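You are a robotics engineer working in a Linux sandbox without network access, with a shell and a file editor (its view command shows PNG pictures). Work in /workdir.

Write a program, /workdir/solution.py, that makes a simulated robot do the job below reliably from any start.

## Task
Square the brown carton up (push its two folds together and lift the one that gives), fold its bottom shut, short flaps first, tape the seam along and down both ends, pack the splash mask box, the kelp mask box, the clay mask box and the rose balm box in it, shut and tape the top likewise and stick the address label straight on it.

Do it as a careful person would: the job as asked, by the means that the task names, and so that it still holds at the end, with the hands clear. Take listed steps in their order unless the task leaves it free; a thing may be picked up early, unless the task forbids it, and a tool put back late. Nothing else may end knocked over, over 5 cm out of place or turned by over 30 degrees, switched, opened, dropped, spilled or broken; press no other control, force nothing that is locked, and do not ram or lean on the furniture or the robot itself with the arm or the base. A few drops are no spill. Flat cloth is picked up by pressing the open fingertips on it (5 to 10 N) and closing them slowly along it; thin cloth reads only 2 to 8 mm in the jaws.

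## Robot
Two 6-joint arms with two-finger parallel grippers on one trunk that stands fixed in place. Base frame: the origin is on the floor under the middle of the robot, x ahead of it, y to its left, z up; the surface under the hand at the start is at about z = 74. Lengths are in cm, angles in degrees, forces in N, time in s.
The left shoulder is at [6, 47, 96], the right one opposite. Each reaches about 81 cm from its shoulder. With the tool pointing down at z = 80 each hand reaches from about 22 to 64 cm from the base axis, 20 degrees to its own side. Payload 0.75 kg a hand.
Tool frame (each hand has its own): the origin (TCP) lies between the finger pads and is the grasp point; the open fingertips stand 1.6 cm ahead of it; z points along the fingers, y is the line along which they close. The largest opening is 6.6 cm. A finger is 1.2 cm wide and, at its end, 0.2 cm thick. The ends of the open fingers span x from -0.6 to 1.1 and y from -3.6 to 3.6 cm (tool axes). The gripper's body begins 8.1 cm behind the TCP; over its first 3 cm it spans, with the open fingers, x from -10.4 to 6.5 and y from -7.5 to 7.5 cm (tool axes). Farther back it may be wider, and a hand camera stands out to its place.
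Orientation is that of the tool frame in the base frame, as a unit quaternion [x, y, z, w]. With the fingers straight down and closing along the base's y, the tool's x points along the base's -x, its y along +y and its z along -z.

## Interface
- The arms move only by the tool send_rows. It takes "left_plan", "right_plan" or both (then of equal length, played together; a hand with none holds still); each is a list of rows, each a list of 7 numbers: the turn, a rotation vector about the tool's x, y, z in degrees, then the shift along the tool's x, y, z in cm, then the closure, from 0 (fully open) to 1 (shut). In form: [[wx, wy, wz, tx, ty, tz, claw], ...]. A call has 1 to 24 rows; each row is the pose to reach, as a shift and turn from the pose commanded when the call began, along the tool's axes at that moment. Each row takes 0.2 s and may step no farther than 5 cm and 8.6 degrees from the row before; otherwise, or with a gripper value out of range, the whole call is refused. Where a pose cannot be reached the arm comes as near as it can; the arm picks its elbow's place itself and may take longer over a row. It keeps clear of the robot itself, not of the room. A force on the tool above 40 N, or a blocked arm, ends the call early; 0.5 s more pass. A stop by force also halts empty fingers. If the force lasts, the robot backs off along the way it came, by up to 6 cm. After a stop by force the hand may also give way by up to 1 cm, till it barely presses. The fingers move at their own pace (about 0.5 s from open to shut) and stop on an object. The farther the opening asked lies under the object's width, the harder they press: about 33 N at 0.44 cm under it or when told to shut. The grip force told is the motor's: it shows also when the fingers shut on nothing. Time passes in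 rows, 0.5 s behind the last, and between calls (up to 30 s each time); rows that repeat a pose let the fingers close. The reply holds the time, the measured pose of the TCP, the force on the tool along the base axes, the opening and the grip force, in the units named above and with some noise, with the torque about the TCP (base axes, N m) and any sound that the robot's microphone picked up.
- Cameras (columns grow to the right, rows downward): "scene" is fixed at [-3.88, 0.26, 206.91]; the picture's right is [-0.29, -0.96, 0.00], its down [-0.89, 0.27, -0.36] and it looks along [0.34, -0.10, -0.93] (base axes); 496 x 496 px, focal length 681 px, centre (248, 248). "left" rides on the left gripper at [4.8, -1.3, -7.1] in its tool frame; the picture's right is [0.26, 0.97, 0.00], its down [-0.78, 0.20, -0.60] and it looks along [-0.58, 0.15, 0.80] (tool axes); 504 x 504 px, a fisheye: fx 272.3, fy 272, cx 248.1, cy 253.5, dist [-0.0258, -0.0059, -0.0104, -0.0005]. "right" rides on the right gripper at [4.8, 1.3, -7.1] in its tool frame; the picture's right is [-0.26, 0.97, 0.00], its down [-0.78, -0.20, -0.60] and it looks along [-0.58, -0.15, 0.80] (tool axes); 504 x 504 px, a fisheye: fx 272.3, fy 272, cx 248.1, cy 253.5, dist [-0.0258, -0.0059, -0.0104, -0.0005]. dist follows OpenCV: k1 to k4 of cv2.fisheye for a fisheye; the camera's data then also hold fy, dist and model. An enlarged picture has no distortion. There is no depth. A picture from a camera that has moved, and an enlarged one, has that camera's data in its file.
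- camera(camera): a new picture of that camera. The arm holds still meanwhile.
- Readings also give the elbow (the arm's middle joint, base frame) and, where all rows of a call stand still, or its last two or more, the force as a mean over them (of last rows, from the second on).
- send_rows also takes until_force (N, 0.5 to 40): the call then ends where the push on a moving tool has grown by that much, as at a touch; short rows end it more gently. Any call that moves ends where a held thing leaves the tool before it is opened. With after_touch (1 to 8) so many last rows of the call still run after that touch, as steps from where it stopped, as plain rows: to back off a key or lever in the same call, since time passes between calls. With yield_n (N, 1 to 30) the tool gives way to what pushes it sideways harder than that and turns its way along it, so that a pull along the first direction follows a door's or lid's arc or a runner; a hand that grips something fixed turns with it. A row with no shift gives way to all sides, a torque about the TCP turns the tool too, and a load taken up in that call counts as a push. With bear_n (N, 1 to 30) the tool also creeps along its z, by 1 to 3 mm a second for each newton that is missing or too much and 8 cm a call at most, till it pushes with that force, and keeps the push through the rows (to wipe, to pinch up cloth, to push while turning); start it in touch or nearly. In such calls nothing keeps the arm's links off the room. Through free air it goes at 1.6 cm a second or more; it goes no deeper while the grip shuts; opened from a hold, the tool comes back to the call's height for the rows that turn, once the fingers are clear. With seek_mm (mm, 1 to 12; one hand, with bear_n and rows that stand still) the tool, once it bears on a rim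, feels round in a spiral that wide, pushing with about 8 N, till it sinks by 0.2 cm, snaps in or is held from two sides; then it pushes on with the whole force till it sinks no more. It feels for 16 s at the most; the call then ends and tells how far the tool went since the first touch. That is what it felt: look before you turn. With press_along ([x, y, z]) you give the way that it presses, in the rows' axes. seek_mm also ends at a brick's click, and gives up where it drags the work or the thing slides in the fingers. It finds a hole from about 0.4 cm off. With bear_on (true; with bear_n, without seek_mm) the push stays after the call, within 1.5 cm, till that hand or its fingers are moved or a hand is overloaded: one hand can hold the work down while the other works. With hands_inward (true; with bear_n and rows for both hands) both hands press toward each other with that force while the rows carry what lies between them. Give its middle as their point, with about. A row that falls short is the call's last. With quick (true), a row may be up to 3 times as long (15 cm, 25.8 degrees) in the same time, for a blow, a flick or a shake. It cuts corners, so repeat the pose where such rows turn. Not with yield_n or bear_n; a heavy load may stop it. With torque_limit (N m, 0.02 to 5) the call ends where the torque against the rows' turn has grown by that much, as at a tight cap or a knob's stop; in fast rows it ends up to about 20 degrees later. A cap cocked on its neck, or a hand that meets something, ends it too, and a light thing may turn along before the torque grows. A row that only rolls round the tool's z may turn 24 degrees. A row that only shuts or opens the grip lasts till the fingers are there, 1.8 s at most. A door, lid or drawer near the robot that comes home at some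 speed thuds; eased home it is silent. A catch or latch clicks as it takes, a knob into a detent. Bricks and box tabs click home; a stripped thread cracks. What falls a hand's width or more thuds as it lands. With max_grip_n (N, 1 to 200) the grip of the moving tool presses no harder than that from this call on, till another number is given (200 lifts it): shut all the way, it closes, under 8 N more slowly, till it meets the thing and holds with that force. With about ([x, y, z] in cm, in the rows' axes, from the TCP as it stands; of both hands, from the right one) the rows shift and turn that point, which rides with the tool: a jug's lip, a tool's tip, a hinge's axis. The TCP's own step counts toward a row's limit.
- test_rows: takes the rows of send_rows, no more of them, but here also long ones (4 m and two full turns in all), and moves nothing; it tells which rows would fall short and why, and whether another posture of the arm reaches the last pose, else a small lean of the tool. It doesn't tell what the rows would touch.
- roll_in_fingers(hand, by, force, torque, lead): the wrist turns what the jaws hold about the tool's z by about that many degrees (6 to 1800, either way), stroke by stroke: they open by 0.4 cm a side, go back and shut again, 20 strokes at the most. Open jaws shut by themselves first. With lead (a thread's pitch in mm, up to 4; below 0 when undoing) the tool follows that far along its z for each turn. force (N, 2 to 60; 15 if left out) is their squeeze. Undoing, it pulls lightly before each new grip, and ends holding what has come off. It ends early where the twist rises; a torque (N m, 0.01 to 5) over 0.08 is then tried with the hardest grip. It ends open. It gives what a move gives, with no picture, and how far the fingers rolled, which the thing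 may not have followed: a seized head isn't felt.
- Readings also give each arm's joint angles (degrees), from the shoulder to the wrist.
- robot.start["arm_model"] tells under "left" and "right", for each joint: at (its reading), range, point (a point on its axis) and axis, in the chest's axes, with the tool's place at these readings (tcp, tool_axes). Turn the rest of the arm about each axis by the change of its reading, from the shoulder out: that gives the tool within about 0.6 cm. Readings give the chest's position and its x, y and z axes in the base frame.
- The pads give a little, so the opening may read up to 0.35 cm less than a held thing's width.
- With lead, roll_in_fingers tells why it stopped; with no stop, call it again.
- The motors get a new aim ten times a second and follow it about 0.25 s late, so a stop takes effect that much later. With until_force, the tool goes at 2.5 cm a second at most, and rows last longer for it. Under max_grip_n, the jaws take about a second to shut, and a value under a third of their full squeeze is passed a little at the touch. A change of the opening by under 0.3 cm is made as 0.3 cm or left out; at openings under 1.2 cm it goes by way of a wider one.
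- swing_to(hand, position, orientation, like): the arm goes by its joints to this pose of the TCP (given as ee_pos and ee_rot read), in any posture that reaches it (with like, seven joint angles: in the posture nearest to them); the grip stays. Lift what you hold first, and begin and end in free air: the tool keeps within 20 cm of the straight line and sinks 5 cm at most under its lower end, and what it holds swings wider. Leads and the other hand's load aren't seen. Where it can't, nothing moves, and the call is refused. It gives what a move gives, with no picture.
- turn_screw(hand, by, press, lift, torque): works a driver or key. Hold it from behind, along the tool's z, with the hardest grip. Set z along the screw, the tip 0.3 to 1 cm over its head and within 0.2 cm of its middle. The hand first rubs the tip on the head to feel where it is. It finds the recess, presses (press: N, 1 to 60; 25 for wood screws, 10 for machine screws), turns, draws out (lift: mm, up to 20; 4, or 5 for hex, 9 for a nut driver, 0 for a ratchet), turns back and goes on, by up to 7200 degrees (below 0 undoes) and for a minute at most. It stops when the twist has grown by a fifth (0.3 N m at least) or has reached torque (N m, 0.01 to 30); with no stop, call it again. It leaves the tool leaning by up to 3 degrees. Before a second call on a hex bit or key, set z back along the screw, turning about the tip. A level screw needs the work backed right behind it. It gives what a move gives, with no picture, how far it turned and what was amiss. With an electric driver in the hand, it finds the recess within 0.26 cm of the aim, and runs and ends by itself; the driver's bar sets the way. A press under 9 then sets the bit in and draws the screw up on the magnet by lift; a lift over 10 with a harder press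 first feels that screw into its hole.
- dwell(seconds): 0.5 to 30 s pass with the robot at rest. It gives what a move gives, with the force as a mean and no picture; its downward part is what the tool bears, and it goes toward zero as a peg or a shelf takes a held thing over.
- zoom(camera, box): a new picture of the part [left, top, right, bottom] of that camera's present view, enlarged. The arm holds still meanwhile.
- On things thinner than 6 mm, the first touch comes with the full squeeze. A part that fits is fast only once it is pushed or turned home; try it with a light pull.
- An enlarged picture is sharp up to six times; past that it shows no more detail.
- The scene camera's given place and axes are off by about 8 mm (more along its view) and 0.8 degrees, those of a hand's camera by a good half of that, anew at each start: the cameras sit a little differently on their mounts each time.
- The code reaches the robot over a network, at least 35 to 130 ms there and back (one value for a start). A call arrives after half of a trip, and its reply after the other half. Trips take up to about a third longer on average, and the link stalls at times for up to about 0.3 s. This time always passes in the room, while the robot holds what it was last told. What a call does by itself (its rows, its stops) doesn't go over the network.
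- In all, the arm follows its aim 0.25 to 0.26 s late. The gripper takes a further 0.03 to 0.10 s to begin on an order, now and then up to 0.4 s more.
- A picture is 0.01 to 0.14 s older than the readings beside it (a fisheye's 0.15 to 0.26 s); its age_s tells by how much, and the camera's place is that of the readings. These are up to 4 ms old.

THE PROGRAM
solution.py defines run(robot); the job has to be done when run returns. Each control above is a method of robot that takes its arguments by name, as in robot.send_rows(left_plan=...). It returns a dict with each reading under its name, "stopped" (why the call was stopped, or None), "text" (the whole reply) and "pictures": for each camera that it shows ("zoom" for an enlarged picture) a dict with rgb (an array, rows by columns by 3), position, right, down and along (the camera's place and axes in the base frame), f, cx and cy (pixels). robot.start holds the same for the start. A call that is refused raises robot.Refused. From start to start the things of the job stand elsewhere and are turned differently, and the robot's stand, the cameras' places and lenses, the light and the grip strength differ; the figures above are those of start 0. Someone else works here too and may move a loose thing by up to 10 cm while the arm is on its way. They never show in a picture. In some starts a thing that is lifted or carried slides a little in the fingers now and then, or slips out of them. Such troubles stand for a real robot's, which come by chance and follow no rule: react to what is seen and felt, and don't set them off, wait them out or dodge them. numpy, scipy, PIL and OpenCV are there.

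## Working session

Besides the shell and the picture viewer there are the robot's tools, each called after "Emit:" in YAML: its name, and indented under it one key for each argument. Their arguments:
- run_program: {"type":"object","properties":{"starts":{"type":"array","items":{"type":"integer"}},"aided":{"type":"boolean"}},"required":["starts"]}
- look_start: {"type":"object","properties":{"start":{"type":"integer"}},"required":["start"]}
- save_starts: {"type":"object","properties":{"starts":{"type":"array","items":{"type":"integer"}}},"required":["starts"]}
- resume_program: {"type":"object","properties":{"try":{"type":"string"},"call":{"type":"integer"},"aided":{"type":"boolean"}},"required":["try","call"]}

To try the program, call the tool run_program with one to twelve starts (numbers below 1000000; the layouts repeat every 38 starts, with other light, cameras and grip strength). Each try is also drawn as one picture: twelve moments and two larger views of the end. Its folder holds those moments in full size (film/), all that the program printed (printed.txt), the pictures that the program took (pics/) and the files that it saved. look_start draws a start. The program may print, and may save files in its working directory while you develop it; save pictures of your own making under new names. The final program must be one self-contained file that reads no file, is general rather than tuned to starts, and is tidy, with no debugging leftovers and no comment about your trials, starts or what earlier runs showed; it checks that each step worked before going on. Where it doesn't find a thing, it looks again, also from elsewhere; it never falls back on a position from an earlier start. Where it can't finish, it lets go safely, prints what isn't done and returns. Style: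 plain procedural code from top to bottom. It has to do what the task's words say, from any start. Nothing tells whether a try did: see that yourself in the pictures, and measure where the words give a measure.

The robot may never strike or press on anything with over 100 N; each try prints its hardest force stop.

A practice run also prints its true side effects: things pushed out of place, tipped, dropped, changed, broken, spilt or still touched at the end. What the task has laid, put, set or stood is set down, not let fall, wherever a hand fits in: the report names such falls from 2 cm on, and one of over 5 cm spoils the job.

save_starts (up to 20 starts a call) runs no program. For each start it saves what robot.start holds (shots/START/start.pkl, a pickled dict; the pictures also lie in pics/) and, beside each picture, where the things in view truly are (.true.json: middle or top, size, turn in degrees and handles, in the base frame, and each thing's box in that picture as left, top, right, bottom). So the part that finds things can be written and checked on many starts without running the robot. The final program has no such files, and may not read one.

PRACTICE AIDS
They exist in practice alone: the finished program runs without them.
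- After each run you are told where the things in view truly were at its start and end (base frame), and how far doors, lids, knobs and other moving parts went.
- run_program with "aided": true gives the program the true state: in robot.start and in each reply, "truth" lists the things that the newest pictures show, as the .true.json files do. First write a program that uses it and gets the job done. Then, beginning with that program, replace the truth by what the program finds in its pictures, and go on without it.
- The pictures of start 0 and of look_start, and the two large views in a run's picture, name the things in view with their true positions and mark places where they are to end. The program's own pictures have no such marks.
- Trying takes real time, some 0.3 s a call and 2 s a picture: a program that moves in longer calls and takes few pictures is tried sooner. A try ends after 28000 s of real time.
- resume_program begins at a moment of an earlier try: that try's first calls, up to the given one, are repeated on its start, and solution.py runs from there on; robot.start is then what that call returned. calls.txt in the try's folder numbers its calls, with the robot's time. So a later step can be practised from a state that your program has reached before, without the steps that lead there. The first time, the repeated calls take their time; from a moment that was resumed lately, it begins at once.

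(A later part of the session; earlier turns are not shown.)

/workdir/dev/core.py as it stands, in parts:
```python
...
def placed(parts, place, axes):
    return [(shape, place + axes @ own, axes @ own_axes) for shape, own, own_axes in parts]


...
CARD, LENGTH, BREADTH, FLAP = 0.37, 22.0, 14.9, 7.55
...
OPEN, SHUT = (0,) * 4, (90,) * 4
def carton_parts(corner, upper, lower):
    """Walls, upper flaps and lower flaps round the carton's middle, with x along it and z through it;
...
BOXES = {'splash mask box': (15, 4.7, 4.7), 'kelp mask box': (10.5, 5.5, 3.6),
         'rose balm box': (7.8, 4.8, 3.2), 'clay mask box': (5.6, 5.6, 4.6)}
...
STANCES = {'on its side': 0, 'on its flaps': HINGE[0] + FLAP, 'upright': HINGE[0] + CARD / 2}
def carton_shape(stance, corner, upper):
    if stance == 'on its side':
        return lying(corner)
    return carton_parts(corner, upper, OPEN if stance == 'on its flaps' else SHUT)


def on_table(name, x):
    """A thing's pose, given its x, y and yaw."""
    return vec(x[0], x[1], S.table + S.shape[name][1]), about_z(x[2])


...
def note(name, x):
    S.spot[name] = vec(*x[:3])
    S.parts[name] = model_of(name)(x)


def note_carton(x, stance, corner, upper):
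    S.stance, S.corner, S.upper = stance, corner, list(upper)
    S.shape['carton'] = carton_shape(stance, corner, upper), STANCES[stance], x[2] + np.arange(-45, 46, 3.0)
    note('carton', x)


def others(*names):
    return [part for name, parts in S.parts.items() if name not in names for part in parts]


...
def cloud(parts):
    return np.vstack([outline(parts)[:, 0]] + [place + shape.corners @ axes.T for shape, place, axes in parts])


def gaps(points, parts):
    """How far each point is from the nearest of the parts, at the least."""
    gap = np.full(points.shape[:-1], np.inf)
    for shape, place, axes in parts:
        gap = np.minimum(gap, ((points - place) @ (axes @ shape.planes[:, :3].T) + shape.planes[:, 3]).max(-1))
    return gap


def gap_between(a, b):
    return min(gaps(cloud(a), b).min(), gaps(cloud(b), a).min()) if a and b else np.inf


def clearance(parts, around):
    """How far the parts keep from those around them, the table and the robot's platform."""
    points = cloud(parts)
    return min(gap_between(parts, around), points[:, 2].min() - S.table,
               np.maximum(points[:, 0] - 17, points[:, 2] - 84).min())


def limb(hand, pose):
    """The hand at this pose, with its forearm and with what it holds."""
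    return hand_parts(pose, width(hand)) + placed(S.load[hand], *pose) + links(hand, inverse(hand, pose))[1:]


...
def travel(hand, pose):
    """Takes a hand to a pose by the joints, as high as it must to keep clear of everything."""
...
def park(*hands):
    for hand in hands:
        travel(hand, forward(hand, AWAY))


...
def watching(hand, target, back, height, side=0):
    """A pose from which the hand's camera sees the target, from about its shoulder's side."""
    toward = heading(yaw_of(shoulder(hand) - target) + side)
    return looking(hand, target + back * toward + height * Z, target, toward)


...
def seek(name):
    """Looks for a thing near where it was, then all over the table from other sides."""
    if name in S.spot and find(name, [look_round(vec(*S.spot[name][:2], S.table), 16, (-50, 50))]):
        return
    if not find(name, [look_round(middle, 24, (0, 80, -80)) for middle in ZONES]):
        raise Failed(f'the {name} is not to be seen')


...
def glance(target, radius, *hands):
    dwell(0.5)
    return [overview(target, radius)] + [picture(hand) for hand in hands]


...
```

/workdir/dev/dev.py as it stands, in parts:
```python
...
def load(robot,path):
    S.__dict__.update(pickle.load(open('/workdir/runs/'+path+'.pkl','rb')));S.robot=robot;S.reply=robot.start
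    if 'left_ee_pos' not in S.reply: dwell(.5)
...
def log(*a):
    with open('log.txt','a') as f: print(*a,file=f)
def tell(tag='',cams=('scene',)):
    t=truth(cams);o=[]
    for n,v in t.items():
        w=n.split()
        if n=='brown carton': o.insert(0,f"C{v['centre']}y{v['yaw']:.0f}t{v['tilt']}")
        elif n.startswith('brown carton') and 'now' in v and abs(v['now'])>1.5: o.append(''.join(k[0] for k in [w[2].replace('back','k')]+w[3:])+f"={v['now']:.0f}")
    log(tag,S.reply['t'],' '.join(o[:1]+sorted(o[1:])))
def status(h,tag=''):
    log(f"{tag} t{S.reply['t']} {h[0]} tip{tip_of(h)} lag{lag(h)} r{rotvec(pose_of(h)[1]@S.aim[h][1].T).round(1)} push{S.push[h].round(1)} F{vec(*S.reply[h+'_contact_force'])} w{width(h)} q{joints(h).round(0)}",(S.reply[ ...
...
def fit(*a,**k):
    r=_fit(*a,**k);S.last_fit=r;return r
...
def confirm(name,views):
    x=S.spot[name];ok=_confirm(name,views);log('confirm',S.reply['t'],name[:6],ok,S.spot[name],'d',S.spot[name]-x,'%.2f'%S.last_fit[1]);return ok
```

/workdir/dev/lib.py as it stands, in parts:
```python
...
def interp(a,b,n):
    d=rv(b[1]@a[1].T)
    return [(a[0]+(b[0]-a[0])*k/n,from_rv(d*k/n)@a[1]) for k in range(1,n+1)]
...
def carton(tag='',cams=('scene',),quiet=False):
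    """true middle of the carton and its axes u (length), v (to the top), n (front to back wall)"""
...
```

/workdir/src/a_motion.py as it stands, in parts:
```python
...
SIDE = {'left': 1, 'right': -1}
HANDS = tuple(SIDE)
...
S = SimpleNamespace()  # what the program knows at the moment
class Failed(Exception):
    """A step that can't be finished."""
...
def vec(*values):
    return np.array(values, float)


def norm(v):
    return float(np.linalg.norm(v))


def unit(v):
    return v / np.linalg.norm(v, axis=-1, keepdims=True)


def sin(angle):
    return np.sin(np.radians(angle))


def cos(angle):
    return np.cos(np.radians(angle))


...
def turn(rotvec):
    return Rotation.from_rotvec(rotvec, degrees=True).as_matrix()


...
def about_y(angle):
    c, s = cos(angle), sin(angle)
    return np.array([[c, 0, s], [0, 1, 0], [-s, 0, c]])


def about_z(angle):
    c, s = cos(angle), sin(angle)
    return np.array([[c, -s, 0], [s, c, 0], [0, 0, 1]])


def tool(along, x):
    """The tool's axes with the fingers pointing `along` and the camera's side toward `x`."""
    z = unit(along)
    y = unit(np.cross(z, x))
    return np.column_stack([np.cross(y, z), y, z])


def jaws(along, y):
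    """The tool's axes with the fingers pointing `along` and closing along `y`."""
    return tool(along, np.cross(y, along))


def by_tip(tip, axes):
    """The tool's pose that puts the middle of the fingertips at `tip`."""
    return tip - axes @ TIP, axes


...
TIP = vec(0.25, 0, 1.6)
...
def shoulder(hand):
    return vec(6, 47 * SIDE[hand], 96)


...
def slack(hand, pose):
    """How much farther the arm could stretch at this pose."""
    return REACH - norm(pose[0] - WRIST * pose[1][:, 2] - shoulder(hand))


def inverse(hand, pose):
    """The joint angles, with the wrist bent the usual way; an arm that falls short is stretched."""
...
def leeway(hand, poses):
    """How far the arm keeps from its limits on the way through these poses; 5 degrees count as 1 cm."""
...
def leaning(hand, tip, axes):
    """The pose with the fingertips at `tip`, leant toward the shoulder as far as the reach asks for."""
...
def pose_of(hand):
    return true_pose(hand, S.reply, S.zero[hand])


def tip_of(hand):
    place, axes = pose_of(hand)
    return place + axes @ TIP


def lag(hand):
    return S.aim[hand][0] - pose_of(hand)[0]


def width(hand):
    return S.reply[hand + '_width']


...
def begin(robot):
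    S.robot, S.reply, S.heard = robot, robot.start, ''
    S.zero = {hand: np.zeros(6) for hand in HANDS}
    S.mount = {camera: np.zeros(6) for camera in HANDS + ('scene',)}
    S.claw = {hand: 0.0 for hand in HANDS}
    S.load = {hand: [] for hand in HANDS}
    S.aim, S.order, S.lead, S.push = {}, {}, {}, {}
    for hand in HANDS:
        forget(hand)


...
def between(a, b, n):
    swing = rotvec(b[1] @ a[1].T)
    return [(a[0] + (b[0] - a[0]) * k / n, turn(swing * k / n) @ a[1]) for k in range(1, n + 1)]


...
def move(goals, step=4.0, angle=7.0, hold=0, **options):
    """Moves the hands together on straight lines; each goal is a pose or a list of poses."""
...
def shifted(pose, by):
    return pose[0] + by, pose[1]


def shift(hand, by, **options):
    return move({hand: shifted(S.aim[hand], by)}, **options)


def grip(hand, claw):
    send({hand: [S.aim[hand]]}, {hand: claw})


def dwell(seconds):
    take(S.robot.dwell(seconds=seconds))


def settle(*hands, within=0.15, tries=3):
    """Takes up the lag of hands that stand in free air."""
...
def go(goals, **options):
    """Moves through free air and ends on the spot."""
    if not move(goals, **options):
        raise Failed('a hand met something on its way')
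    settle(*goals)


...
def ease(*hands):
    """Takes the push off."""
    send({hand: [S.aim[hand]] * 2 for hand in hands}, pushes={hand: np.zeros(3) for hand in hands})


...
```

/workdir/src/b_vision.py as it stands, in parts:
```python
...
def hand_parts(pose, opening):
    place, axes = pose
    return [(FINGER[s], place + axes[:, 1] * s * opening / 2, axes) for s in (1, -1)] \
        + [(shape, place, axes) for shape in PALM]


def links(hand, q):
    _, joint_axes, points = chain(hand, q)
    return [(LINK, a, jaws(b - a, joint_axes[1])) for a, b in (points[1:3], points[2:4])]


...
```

```bash
cd /workdir && cat runs/071_*/log.txt | cut -c1-110 | awk 'NR%8==0 || NR<8'; cat > src/e_boxes.py <<'E'


# ---------------------------------------------------------------- carrying things

def attach(frame, pose):
    return frame[0] + frame[1] @ pose[0], frame[1] @ pose[1]


def invert(pose):
    return -pose[1].T @ pose[0], pose[1].T


def workable(hand, pose, around, lift=7):
    """Whether the open hand can come down to this pose."""
    return slack(hand, pose) > 0.8 and leeway(hand, [shifted(pose, lift * Z), pose]) > 0.8 \
        and clearance(hand_parts(pose, 6.4), around) > 0.2


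def holds(hand, size):
    return abs(width(hand) - size + 0.15) < 0.6


def pick(name, choose, size, lift=7):
    """Takes a thing up with the hand and grip (in the thing's frame) that `choose` gives."""
    for _ in range(5):
        hand, hold = choose()
        seen = S.spot[name]
        grip(hand, 0)
        travel(hand, shifted(attach(on_table(name, seen), hold), lift * Z))
        if not confirm(name, glance(on_table(name, seen)[0], 18, hand)) or norm(S.spot[name] - seen) > 3:
            continue
        pose = attach(on_table(name, S.spot[name]), hold)
        go({hand: shifted(pose, 3.5 * Z)})
        if move({hand: pose}, step=1.2) and lag(hand)[2] > -0.6:
            settle(hand)
            grip(hand, 1)
            if holds(hand, size):
                S.hold[hand] = attach(invert(on_table(name, S.spot[name])), pose_of(hand))
                S.load[hand] = placed(S.shape[name][0], *invert(S.hold[hand]))
                del S.parts[name]
                shift(hand, lift * Z, step=2.5)
                return hand
        grip(hand, 0)
        shift(hand, lift * Z)
    raise Failed(f'the {name} could not be picked up')


def lost(name, hand, size):
    """Whether the thing has slipped out of the hand; if so it is looked for."""
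    if holds(hand, size):
        return False
    S.load[hand] = []
    note(name, vec(*tip_of(hand)[:2], S.spot[name][2]))
    grip(hand, 0)
    seek(name)
    return True


def set_down(name, hand, x, size, lift=7):
    """Stands the held thing on the table at x, y and yaw."""
    pose = attach(on_table(name, x), S.hold[hand])
    travel(hand, shifted(pose, lift * Z))
    if lost(name, hand, size):
        return
    go({hand: shifted(pose, 2 * Z)})
    move({hand: shifted(pose, -0.2 * Z)}, step=0.8)
    S.load[hand] = []
    grip(hand, 0)
    shift(hand, lift * Z)
    note(name, x)
    confirm(name, glance(pose[0], 18, hand))


def box_grips(name, tilts=(0, 15, 30, 42), rolls=(0, 12)):
    """Ways to hold a box, in its own frame, the handiest first."""
    length, breadth, height = BOXES[name]
    ways = {(tilt * a, roll * b, dip) for tilt in tilts for roll in rolls for dip in (2.3, 1.6)
            for a in (1, -1) for b in (1, -1)}
    return [by_tip((height / 2 - dip) * Z, about_z(yaw) @ about_y(tilt) @ turn(roll * X) @ tool(-Z, X))
            for tilt, roll, dip in sorted(ways, key=lambda w: (abs(w[0]) + 3 * abs(w[1]) - 25 * w[2], w))
            for yaw in range(0, 360, 90 if length == breadth else 180)]


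def free_spots(name, keep_out, later):
    """Where a box could stand, the best first: roomy, out of the way later too, and near the right hand."""
    spots = np.array([(x, y, yaw) for x in np.arange(S.near + 3, 66, 2.0) for y in np.arange(*S.span, 2.0)
                      for yaw in range(0, 180, 30)])
    points = cloud(S.shape[name][0])
    points = points[np.abs(points[:, 2]) > BOXES[name][2] / 2 - 0.01]
    points = np.einsum('nij,pj->npi', turn(spots[:, 2:] * Z), points) \
        + (spots * vec(1, 1, 0) + (S.table + S.shape[name][1]) * Z)[:, None]
    keep = (points[..., 0].min(1) > S.near + 0.5) & (points[..., 1].max(1) < S.span[1])
    for parts, least in ((keep_out, 1.5), (others(name), 2.2)):
        keep[keep] = gaps(points[keep], parts).min(1, initial=np.inf) > least
    spots, points = spots[keep], points[keep]
    far = np.linalg.norm(spots[:, :2] - shoulder('right')[:2], axis=1)
    cost = 30 * (gaps(points, later).min(1, initial=np.inf) < 1.5) + 10 * (far > 57) \
        - 4 * np.minimum(gaps(points, others(name)).min(1, initial=np.inf), 5) \
        + 0.15 * np.linalg.norm(spots[:, :2] - S.spot[name][:2], axis=1)
    return spots[np.argsort(cost)]


def plan_shift(name, spots):
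    """A hand, a grip and the first of the spots to which it can take the box."""
    around, frame = others(name), on_table(name, S.spot[name])
    ways = [(hand, hold) for hold in box_grips(name) for hand in HANDS
            if workable(hand, attach(frame, hold), around)][:16]
    for spot in spots:
        for hand, hold in ways:
            for x in (spot, spot + vec(0, 0, 180)):
                if workable(hand, attach(on_table(name, x), hold), around):
                    return hand, hold, x
    return None


def shift_box(name, spots):
    """Moves a box to one of the spots that a function gives. False if there is no way to."""
    def choose():
        S.shift = plan_shift(name, spots())
        if not S.shift:
            raise Failed(f'there is no room for the {name}')
        return S.shift[:2]

    if not plan_shift(name, spots()):
        return False
    hand = pick(name, choose, BOXES[name][1])
    set_down(name, hand, S.shift[2], BOXES[name][1])
    park(hand)
    return True


def make_room(needed, later=()):
    """Moves the boxes out of the space that is needed, and if it can be out of that needed later."""
    for _ in range(10):
        in_way = [name for name in BOXES if name not in S.packed and gap_between(S.parts[name], needed) < 0.5]
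        if not in_way:
            return
        if not any(shift_box(name, lambda: free_spots(name, needed, later)) for name in in_way):
            break
    raise Failed('there is no room to work')
E
cat > src/f_carton.py <<'E'


# ---------------------------------------------------------------- watching the carton

def carton_frame():
    return on_table('carton', S.spot['carton'])


def watch():
    """Pictures of the carton from the scene camera and from both hands."""
    middle = cloud(S.parts['carton']).mean(0)
    for hand in HANDS:
        travel(hand, watching(hand, middle, 30, 26))
    return glance(middle, 24, *HANDS)


def see_carton(corners=(), flaps=()):
    """Measures the carton's place, its corner (trying these) and the angles of these upper flaps."""
    def model(x):
        return placed(carton_shape(S.stance, x[3], S.upper), *on_table('carton', x))

    for _ in range(2):
        views = watch()
        x, support = max((fit(model, (*S.spot['carton'], corner), (1.2, 1.2, 4, 3), views, others('carton'))
                          for corner in (S.corner, *corners)), key=lambda result: result[1])
        if support > CARTON_FOUND:
            break
        seek('carton')
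    else:
        raise Failed('the carton does not look as it should')
    note_carton(x, S.stance, x[3], S.upper)
    for k in flaps:
        def flap(angle):
            upper = S.upper[:k] + [angle[0]] + S.upper[k + 1:]
            return placed(carton_shape(S.stance, S.corner, upper)[4 + k:5 + k], *carton_frame())

        around = [part for i, part in enumerate(S.parts['carton']) if i < 4 or i > 7 or i - 4 not in flaps]
        S.upper[k] = max((fit(flap, [angle], [5], views, around, (1, 0.3)) for angle in range(-70, 120, 10)),
                         key=lambda result: result[1])[0][0]
    if flaps:
        x = fit(model, x, (0.3, 0.3, 1, 1), views, others('carton'), (1, 0.3))[0]
        note_carton(x, S.stance, x[3], S.upper)


CARTON_FOUND = 0.3


# ---------------------------------------------------------------- squaring the carton

def drag_pose(frame):
    """The right hand's open fingertips on the middle of the flat carton."""
    return leaning('right', frame[0] + frame[1] @ vec(7.5, 0, 1.1), tool(-Z, -frame[1][:, 1]))


def drag_carton(x):
    """Slides the flat carton over the table under the fingertips."""
    grip('right', 0)
    travel('right', shifted(drag_pose(carton_frame()), 9 * Z))
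    if not confirm('carton', glance(carton_frame()[0], 28, 'right')):
        return
    start, end = drag_pose(carton_frame()), drag_pose(on_table('carton', x))
    go({'right': shifted(start, Z)})
    move({'right': start}, step=0.5, hold=2, pushes={'right': -7 * Z})
    move({'right': end}, step=1.5, hold=2, pushes={'right': -7 * Z + 3 * unit(end[0] - start[0])})
    note('carton', x)
    ease('right')
    shift('right', 9 * Z)
    see_carton()


def fold_pose(frame, hand, corner, out=0.0, up=0.0):
    """A fingertip against the hand's fold of the carton, which stands open by that corner."""
    s = SIDE[hand]
    pitch = np.interp(corner, (45, 60), (66, 44)) if hand == 'left' else 64
    along = s * cos(pitch) * X - sin(pitch) * Z
    tip = -LENGTH / 2 * X if hand == 'left' else LENGTH / 2 * X + BREADTH * vec(cos(corner), 0, sin(corner) - sin(2))
    tip = tip - s * (0.95 + out) * X + (0.85 * cos(pitch) + up + (0.12 if hand == 'left' else 0.4)) * Z
    return leaning(hand, frame[0] + frame[1] @ tip, frame[1] @ tool(along, -s * X))


def touch_table(poses):
    """How far over these poses the hands meet the table."""
    go({hand: shifted(pose, 1.2 * Z) for hand, pose in poses.items()})
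    move({hand: shifted(pose, -0.4 * Z) for hand, pose in poses.items()}, step=0.3, hold=2,
         pushes={hand: -3 * Z for hand in poses})
    found = {hand: tip_of(hand) - pose[0] - pose[1] @ TIP for hand, pose in poses.items()}
    move({hand: shifted(pose, 1.2 * Z) for hand, pose in poses.items()}, pushes={hand: 0 * Z for hand in poses})
    return {hand: offset[2] for hand, offset in found.items()}


def lift_fold():
    """Pushes the carton's two folds together and lifts the right one till the walls stand square."""
    for hand in HANDS:
        grip(hand, 1)
        travel(hand, fold_pose(carton_frame(), hand, 2, 2, 9))
    seen = S.spot['carton']
    if not confirm('carton', glance(carton_frame()[0], 28, *HANDS)) or norm(S.spot['carton'] - seen) > 2:
        return False
    frame = carton_frame()
    u = frame[1][:, 0]
    level = touch_table({'left': fold_pose(frame, 'left', 2, 1.8, -0.12),
                         'right': fold_pose(frame, 'right', 2, 1.8, -0.4)})
    log('level', level)
    go({hand: fold_pose(frame, hand, 2, 1.2, level[hand]) for hand in HANDS}, step=0.4)
    move({hand: fold_pose(frame, hand, 2, -1, level[hand]) for hand in HANDS}, step=0.3, hold=1)
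    out = {hand: -1 + SIDE[hand] * lag(hand) @ u for hand in HANDS}
    log('out', out)
    for corner, push in ((2, 18), (4, 18), (7, 18), (10, 18), (14, 14), (20, 10), (30, 8), (45, 6), (60, 6),
                         (75, 5), (86, 4)):
        goals = {hand: fold_pose(frame, hand, corner, out[hand], level[hand]) for hand in HANDS}
        way = unit(goals['left'][0] - goals['right'][0])
        if not move(goals, step=0.5 if corner < 20 else 1, angle=4, hold=3 if corner == 2 else 0,
                    pushes={'left': push * (way @ u) * -u, 'right': push * way}):
            return False
        if corner in (2,10,30,60,86): status('left',corner);status('right');tell()
    move({'left': [fold_pose(frame, 'left', 86, 3, 1), fold_pose(frame, 'left', 86, 12, 18)]}, pushes={'left': 0 * Z})
    for corner, push in ((100, 5), (115, 4), (134, 4)):
        move({'right': [fold_pose(frame, 'right', a, out['right'], level['right']) for a in (corner - 7, corner)]},
             step=0.8, pushes={'right': -push * Z + 0.2 * push * -u * (corner < 120)})
    status('right');tell()
    dwell(HOLD)
    move({'right': [fold_pose(frame, 'right', a, out['right'], level['right']) for a in range(128, 94, -8)]},
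         step=0.8, pushes={'right': -2 * Z})
    move({'right': shifted(S.aim['right'], 3 * Z)}, step=0.5, pushes={'right': 0 * Z})
    shift('right', 8 * Z)
    note_carton(S.spot['carton'], 'on its side', 88, OPEN)
    return True


HOLD = 20


# ---------------------------------------------------------------- standing it on its flaps

FLAP_GRIP = vec(-3, 0, 4.8), jaws(vec(sin(42), -0.2, -cos(42)), Y)


def standing_way(start, corner, end):
    """The left hand's poses that take the carton from its side onto its flaps, and the carton's."""
    first = attach(start, (BREADTH / 2 * vec(cos(corner), 0, sin(corner)) + CARD * Z, np.column_stack([X, Z, -Y])))
    parts = carton_parts(corner, OPEN, OPEN)
    points, frames = cloud(parts), [first]
    for place, axes in [first] + between(first, end, 8):
        frames.append((vec(*place[:2], S.table + 3 - (points @ axes[2]).min()), axes))
    place, axes = parts[6][1:]
    return [attach(frame, attach((place, axes * vec(-1, -1, 1)), FLAP_GRIP)) for frame in frames + [end]], frames


def stand_carton(x):
    """Turns the carton from its side onto its top flaps by the upper one of its bottom flaps."""
    end = vec(*x[:2], S.table + STANCES['on its flaps']), about_z(x[2])
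    way = standing_way(carton_frame(), S.corner, end)[0]
    park('right')
    grip('left', 0.3)
    before = shifted(way[0], -7 * way[0][1][:, 2])
    travel('left', before)
    go({'left': way[0]}, step=2)
    grip('left', 1)
    status('left','pinched');tell()
    move({'left': way[1:-1]}, step=2, angle=5)
    status('left','turned');tell()
    settle('left')
    move({'left': shifted(way[-1], -0.2 * Z)}, step=0.8)
    status('left','down');tell()
    grip('left', 0.3)
    shift('left', 3 * Z - 7 * way[-1][1][:, 2])
    note_carton(x, 'on its flaps', S.corner, OPEN)
    see_carton(flaps=range(4))
E
sed -i "s/    S.load = {hand: \[\] for hand in HANDS}/    S.load, S.hold, S.packed = {hand: [] for hand in HANDS}, {}, []/" src/a_motion.py
cat >> dev/dev.py <<'E'
_see=see_carton
def see_carton(*a,**k):
    _see(*a,**k);log('see',S.reply['t'],S.spot['carton'],'corner %.1f'%S.corner,np.round(S.upper),'%.2f'%S.last_fit[1]);tell('   true')
E
cat >> dev/off.py <<'E'
def state(path):
    S.__dict__.update(pickle.load(open(f'/workdir/runs/{path}.pkl','rb')));S.hold=getattr(S,'hold',{});S.packed=getattr(S,'packed',[])
E
cat > /tmp/t8.py <<'E'
exec(open('dev/off.py').read())
state('071_start24/state')
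for x in ((46,-3,-90),(43,-12,-90),(40,-15,-60),(45,-15,-110),(48,-12,-75)):
    fr=on_table('carton',x)
    print(x,[round(leeway(h,[fold_pose(fr,h,2,2,9)]+[fold_pose(fr,h,c) for c in (2,30,60,86)]+([fold_pose(fr,h,134)] if h=='right' else [fold_pose(fr,h,86,12,18)])),1) for h in HANDS],end=' ')
    for W in ((42,-9,-30),(45,-9,-30)):
        way,_=standing_way(fr,90,(vec(*W[:2],S.table+13.1),about_z(W[2])))
        print(round(leeway('left',way),1),round(min(clearance(limb('left',p) if 0 else hand_parts(p,1)+links('left',inverse('left',p))[1:],[]) for p in [shifted(way[0],-7*way[0][1][:,2])]+way),1),end=' ')
    print(inverse('left',way[0]).round(),inverse('left',way[5]).round(),inverse('left',way[-1]).round())
print(way[0],way[-1])
E
python3 /tmp/t8.py
```

```text
confirm 165.1 carton True [  48.05  -13.77 -102.02] d [ 0.04  0.02 -0.01] 0.49
confirm 165.1 feeder True [ 69.18  18.09 -81.88] d [ 0.17  0.13 -0.26] 0.59
confirm 165.1 gun True [ 66.28 -50.34   9.18] d [ 0.14 -0.13 -0.07] 0.64
confirm 165.1 splash True [43.03  4.35 -0.63] d [ 0.03  0.12 -0.06] 0.61
confirm 165.1 kelp m True [60.46  6.52 -0.55] d [ 0.09  0.1  -0.17] 0.67
confirm 165.1 rose b True [ 47.41  13.73 166.49] d [0.05 0.05 0.31] 0.66
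confirm 165.1 clay m True [ 56.95  23.02 109.8 ] d [ 0.09  0.09 -0.17] 0.61
73.6213583242533 32.20241283819263 (np.float64(-57.06692966064784), np.float64(30.60659288397467)) [54, 33, 80
73.68889054075545 26.996388426300875 (np.float64(-49.93151703586429), np.float64(40.28921528976406)) [35, 66, 
73.88920134829152 26.92530764217167 (np.float64(-79.63889735530792), np.float64(18.152621008452247)) [50, 22, 
(46, -3, -90) [np.float64(4.6), np.float64(5.8)] 3.3 2.1 3.1 2.1 [  66.   32.  115. -148.   50.   73.] [ 62.  19.  86. -55.  30.  21.] [51. 29. 75. -5. 32. 20.]
(43, -12, -90) [np.float64(3.4), np.float64(6.1)] 3.7 1.0 4.1 1.0 [  74.   41.   96. -132.   45.   59.] [ 66.  25.  75. -53.  35.  20.] [51. 29. 75. -5. 32. 20.]
(40, -15, -60) [-10, np.float64(3.9)] -2.1 -0.1 -2.1 -0.1 [ 86.  81.  13. -79.  73.   1.] [ 73.  44.  41. -47.  66.  16.] [51. 29. 75. -5. 32. 20.]
(45, -15, -110) [np.float64(0.2), np.float64(3.2)] -10 5.0 -10 5.0 [ 61.  40.  99. 179.  37.  91.] [ 61.  23.  81. -51.  19.  14.] [51. 29. 75. -5. 32. 20.]
(48, -12, -75) [np.float64(2.1), np.float64(4.1)] 3.7 1.6 3.8 1.6 [  75.   51.   74. -107.   49.   37.] [ 66.  34.  59. -48.  48.  15.] [51. 29. 75. -5. 32. 20.]
(array([ 37.23, -11.78,  89.14]), array([[ 0.45,  0.17,  0.87],
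       [ 0.89, -0.09, -0.45],
       [ 0.  ,  0.98, -0.2 ]])) (array([46.22, -0.89, 97.14]), array([[-0.64,  0.6 ,  0.47],
       [ 0.37,  0.78, -0.5 ],
       [-0.67, -0.15, -0.73]]))
```

```bash
cd /workdir; wc -l src/*.py dev/*.py; cat src/a_motion.py
```

```text
   363 src/a_motion.py
   297 src/b_vision.py
   128 src/c_fit.py
   242 src/d_things.py
   140 src/e_boxes.py
   168 src/f_carton.py
    85 dev/ba.py
    37 dev/choose.py
     8 dev/col.py
  1068 dev/core.py
    41 dev/dev.py
    20 dev/fitk.py
    19 dev/hand.py
    23 dev/io2.py
    14 dev/kfit.py
    47 dev/kin.py
    23 dev/lay.py
   330 dev/lib.py
    22 dev/maps.py
    10 dev/mont.py
    20 dev/mont0.py
    33 dev/off.py
    24 dev/search1.py
    10 dev/search2.py
     6 dev/tape_util.py
  3178 total
"""Sets a flat carton up, tapes its bottom, packs four boxes, tapes its top and labels it.

Lengths are in cm, angles in degrees, forces in N. All places are true places in the base frame:
the joints' zero errors and the cameras' mounts are measured first and allowed for from then on.
"""
from types import SimpleNamespace

import cv2
import numpy as np
from scipy.sparse import coo_matrix
from scipy.sparse.csgraph import connected_components
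from scipy.linalg import block_diag
from scipy.spatial import ConvexHull
from scipy.spatial.transform import Rotation

X, Y, Z = np.eye(3)
TABLE = 74.0
SIDE = {'left': 1, 'right': -1}
HANDS = tuple(SIDE)
OTHER = {'left': 'right', 'right': 'left'}
S = SimpleNamespace()  # what the program knows at the moment


class Failed(Exception):
    """A step that can't be finished."""


# ---------------------------------------------------------------- geometry

def vec(*values):
    return np.array(values, float)


def norm(v):
    return float(np.linalg.norm(v))


def unit(v):
    return v / np.linalg.norm(v, axis=-1, keepdims=True)


def sin(angle):
    return np.sin(np.radians(angle))


def cos(angle):
    return np.cos(np.radians(angle))


def wrap(angle, period=360):
    return (angle + period / 2) % period - period / 2


def heading(yaw):
    return vec(cos(yaw), sin(yaw), 0)


def yaw_of(v):
    return float(np.degrees(np.arctan2(v[1], v[0])))


def turn(rotvec):
    return Rotation.from_rotvec(rotvec, degrees=True).as_matrix()


def rotvec(matrix):
    return Rotation.from_matrix(matrix).as_rotvec(degrees=True)


def about_y(angle):
    c, s = cos(angle), sin(angle)
    return np.array([[c, 0, s], [0, 1, 0], [-s, 0, c]])


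def about_z(angle):
    c, s = cos(angle), sin(angle)
    return np.array([[c, -s, 0], [s, c, 0], [0, 0, 1]])


def tool(along, x):
    """The tool's axes with the fingers pointing `along` and the camera's side toward `x`."""
    z = unit(along)
    y = unit(np.cross(z, x))
    return np.column_stack([np.cross(y, z), y, z])


def jaws(along, y):
    """The tool's axes with the fingers pointing `along` and closing along `y`."""
    return tool(along, np.cross(y, along))


def by_tip(tip, axes):
    """The tool's pose that puts the middle of the fingertips at `tip`."""
    return tip - axes @ TIP, axes


# ---------------------------------------------------------------- the arms

TIP = vec(0.25, 0, 1.6)
UPPER, FORE, WRIST = vec(5.95, 0, 30), 30.0, 20.0
REACH = norm(UPPER) + FORE
LIMITS = np.array([[-175, 175], [-104, 70], [2, 178], [-175, 175], [12, 126], [-175, 175]])
FRICTION = vec(0.33, 0.68, 0.52, 0.25, 0.25, 0.35)  # how far each joint trails its aim
STIFFNESS = vec(1.4, 5.4, 4.5, 0.68, 1.6, 0.4)  # N m a degree


def shoulder(hand):
    return vec(6, 47 * SIDE[hand], 96)


def chain(hand, q):
    """The tool's pose, the joints' axes and a point on each axis."""
    s, base = -SIDE[hand], shoulder(hand)
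    r1 = about_z(s * q[0])
    elbow = base + r1 @ about_y(q[1]) @ UPPER
    r3 = r1 @ about_y(q[1] + q[2])
    wrist = elbow + r3[:, 2] * FORE
    r4 = r3 @ about_z(s * q[3])
    axes = r4 @ about_y(q[4]) @ about_z(s * q[5])
    return ((wrist + axes[:, 2] * WRIST, axes),
            np.array([s * Z, r1[:, 1], r1[:, 1], s * r3[:, 2], r4[:, 1], s * axes[:, 2]]),
            np.array([base, base, elbow, wrist, wrist, wrist]))


def forward(hand, q):
    return chain(hand, q)[0]


def slack(hand, pose):
    """How much farther the arm could stretch at this pose."""
    return REACH - norm(pose[0] - WRIST * pose[1][:, 2] - shoulder(hand))


def inverse(hand, pose):
    """The joint angles, with the wrist bent the usual way; an arm that falls short is stretched."""
    s, upper = -SIDE[hand], norm(UPPER)
    w = pose[0] - WRIST * pose[1][:, 2] - shoulder(hand)
    d = min(norm(w), REACH - 0.01)
    crank = np.arctan2(UPPER[0], UPPER[2])
    q2 = np.arctan2(norm(w[:2]), w[2]) - np.arccos((upper ** 2 + d * d - FORE ** 2) / (2 * upper * d))
    q3 = np.arccos((d * d - upper ** 2 - FORE ** 2) / (2 * upper * FORE))
    m = (about_z(yaw_of(w)) @ about_y(np.degrees(q2 + q3))).T @ pose[1]
    return np.degrees([s * np.arctan2(w[1], w[0]), q2 - crank, q3 + crank, s * np.arctan2(m[1, 2], m[0, 2]),
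                       np.arccos(np.clip(m[2, 2], -1, 1)), s * np.arctan2(m[2, 1], -m[2, 0])])


def leeway(hand, poses):
    """How far the arm keeps from its limits on the way through these poses; 5 degrees count as 1 cm."""
    path = poses[:1] + [p for a, b in zip(poses, poses[1:]) for p in between(a, b, count_steps(a, b, 12, 25))]
    q = np.array([inverse(hand, pose) for pose in path])
    if np.abs(np.diff(q, axis=0)).max(initial=0) > 100:
        return -10
    return min((q - LIMITS[:, 0]).min() / 5, (LIMITS[:, 1] - q).min() / 5, *(slack(hand, pose) for pose in path))


def leaning(hand, tip, axes):
    """The pose with the fingertips at `tip`, leant toward the shoulder as far as the reach asks for."""
    pivot = unit(np.cross(axes[:, 2], tip - shoulder(hand)))
    for angle in range(26):
        pose = by_tip(tip, turn(angle * pivot) @ axes)
        if slack(hand, pose) > 2.5:
            break
    return pose


def levers(hand, q):
    """How the fingertips shift (m) for a radian of each joint."""
    (place, axes), joint_axes, points = chain(hand, q)
    return np.cross(joint_axes, place + axes @ TIP - points) / 100


def read_joints(hand, reply):
    return np.delete(np.array(reply[hand + '_joint angles'], float), 2)


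def read_pose(hand, reply):
    return vec(*reply[hand + '_ee_pos']), Rotation.from_quat(reply[hand + '_ee_rot']).as_matrix()


def true_pose(hand, reply, zero):
    """Where the tool is, given the joints' zero errors."""
    q = read_joints(hand, reply)
    (p, axes), (p0, axes0), (p1, axes1) = read_pose(hand, reply), forward(hand, q), forward(hand, q + zero)
    return p + p1 - p0, axes1 @ axes0.T @ axes


def joints(hand):
    return read_joints(hand, S.reply) + S.zero[hand]


def pose_of(hand):
    return true_pose(hand, S.reply, S.zero[hand])


def tip_of(hand):
    place, axes = pose_of(hand)
    return place + axes @ TIP


def lag(hand):
    return S.aim[hand][0] - pose_of(hand)[0]


def width(hand):
    return S.reply[hand + '_width']


def take(reply):
    S.reply = reply
    S.heard += reply.get('heard') or ''


def begin(robot):
    S.robot, S.reply, S.heard = robot, robot.start, ''
    S.zero = {hand: np.zeros(6) for hand in HANDS}
    S.mount = {camera: np.zeros(6) for camera in HANDS + ('scene',)}
    S.claw = {hand: 0.0 for hand in HANDS}
    S.load, S.hold, S.packed = {hand: [] for hand in HANDS}, {}, []
    S.aim, S.order, S.lead, S.push = {}, {}, {}, {}
    for hand in HANDS:
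        forget(hand)


def forget(hand):
    """Takes the hand's present pose for its aim."""
    S.aim[hand], S.order[hand] = pose_of(hand), read_pose(hand, S.reply)
    S.lead[hand], S.push[hand] = np.zeros(6), np.zeros(3)


def order_for(hand, q, lead, push):
    """The pose to command so that the soft joints come to q while the fingertips give that push."""
    return forward(hand, q - S.zero[hand] + lead + levers(hand, q) @ push / STIFFNESS)


def between(a, b, n):
    swing = rotvec(b[1] @ a[1].T)
    return [(a[0] + (b[0] - a[0]) * k / n, turn(swing * k / n) @ a[1]) for k in range(1, n + 1)]


def count_steps(a, b, step, angle):
    return max(1, int(np.ceil(max(norm(b[0] - a[0]) / step, norm(rotvec(b[1] @ a[1].T)) / angle) - 1e-6)))


def send(paths, claws=None, pushes=None, **options):
    """Plays a list of poses for each hand together; pushes are eased in. False if it was stopped."""
    n = max(len(path) for path in paths.values())
    S.claw.update(claws or {})
    rows = {hand: [] for hand in paths}
    last = {hand: (inverse(hand, S.aim[hand]), S.order[hand]) for hand in paths}
    for k in range(n):
        now = {}
        for hand, path in paths.items():
            q = inverse(hand, path[min(k, len(path) - 1)])
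            S.lead[hand] = np.clip(S.lead[hand] + 3 * (q - last[hand][0]), -FRICTION, FRICTION)
            if pushes and hand in pushes:
                S.push[hand] = S.push[hand] + (pushes[hand] - S.push[hand]) / (n - k)
            now[hand] = q, order_for(hand, q, S.lead[hand], S.push[hand])
        parts = max(count_steps(last[hand][1], now[hand][1], 4.9, 8.5) for hand in paths)
        for hand in paths:
            rows[hand] += between(last[hand][1], now[hand][1], parts)
        last = now
    for first in range(0, len(next(iter(rows.values()))), 24):
        plans = {}
        for hand in paths:
            (place, axes), part = S.order[hand], rows[hand][first:first + 24]
            plans[hand + '_plan'] = [[*rotvec(axes.T @ a).tolist(), *(axes.T @ (p - place)).tolist(),
                                      float(S.claw[hand])] for p, a in part]
            S.order[hand] = part[-1]
        take(S.robot.send_rows(**plans, **options))
        if S.reply['stopped']:
            for hand in HANDS:
                forget(hand)
            return False
    S.aim.update({hand: path[-1] for hand, path in paths.items()})
    return True


def move(goals, step=4.0, angle=7.0, hold=0, **options):
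    """Moves the hands together on straight lines; each goal is a pose or a list of poses."""
    goals = {hand: goal if isinstance(goal, list) else [goal] for hand, goal in goals.items()}
    paths = {hand: [S.aim[hand]] for hand in goals}
    for poses in zip(*goals.values()):
        n = max(count_steps(path[-1], pose, step, angle) for path, pose in zip(paths.values(), poses))
        for path, pose in zip(paths.values(), poses):
            path += between(path[-1], pose, n)
    return send({hand: path[1:] + path[-1:] * hold for hand, path in paths.items()}, **options)


def shifted(pose, by):
    return pose[0] + by, pose[1]


def shift(hand, by, **options):
    return move({hand: shifted(S.aim[hand], by)}, **options)


def grip(hand, claw):
    send({hand: [S.aim[hand]]}, {hand: claw})


def dwell(seconds):
    take(S.robot.dwell(seconds=seconds))


def settle(*hands, within=0.15, tries=3):
    """Takes up the lag of hands that stand in free air."""
    for _ in range(tries):
        off = [hand for hand in hands if norm(lag(hand)) > within
               or norm(rotvec(S.aim[hand][1] @ pose_of(hand)[1].T)) > 0.8]
        if not off:
            return
        for hand in off:
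            q = inverse(hand, pose_of(hand))
            S.order[hand] = order_for(hand, q, S.lead[hand], S.push[hand])
            rest = inverse(hand, S.aim[hand]) - q
            S.lead[hand] = np.where(np.abs(rest) > 0.08, FRICTION * np.sign(rest), S.lead[hand])
        send({hand: [S.aim[hand]] for hand in off})


def go(goals, **options):
    """Moves through free air and ends on the spot."""
    if not move(goals, **options):
        raise Failed('a hand met something on its way')
    settle(*goals)


def needed_push(hand, most):
    """The push that would take up the hand's lag."""
    arm = levers(hand, joints(hand))
    give = 100 * arm.T @ np.diag(np.radians(1 / STIFFNESS)) @ arm
    push = S.push[hand] + 0.8 * np.linalg.solve(give + 0.08 * np.eye(3), lag(hand))
    return push * min(1, most / (norm(push) + 1e-9))


def work(goals, most, step=1.0, angle=5.0):
    """Follows lists of poses against a load, with the push that it takes but `most` at the most."""
    for poses in zip(*goals.values()):
        if not move(dict(zip(goals, poses)), step, angle, pushes={h: needed_push(h, most) for h in goals}):
            return False
    return True


def ease(*hands):
    """Takes the push off."""
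    send({hand: [S.aim[hand]] * 2 for hand in hands}, pushes={hand: np.zeros(3) for hand in hands})


def joint_path(hand, postures):
    """The poses on the way from the hand's aim through these postures, straight in the joints."""
    path, a = [], inverse(hand, S.aim[hand])
    for b in postures:
        n, part = 0, None
        while not part or any(count_steps(p, q, 4.2, 7.5) > 1 for p, q in zip(part, part[1:])):
            n += 1 + n // 4
            part = [forward(hand, a + (b - a) * k / n) for k in range(n + 1)]
        path, a = path + part[1:], b
    return path


def swing(postures):
    """Goes through free air by the joints; each hand has a list of postures."""
    if not send({hand: joint_path(hand, own) for hand, own in postures.items()}):
        raise Failed('a hand met something on its way')
```

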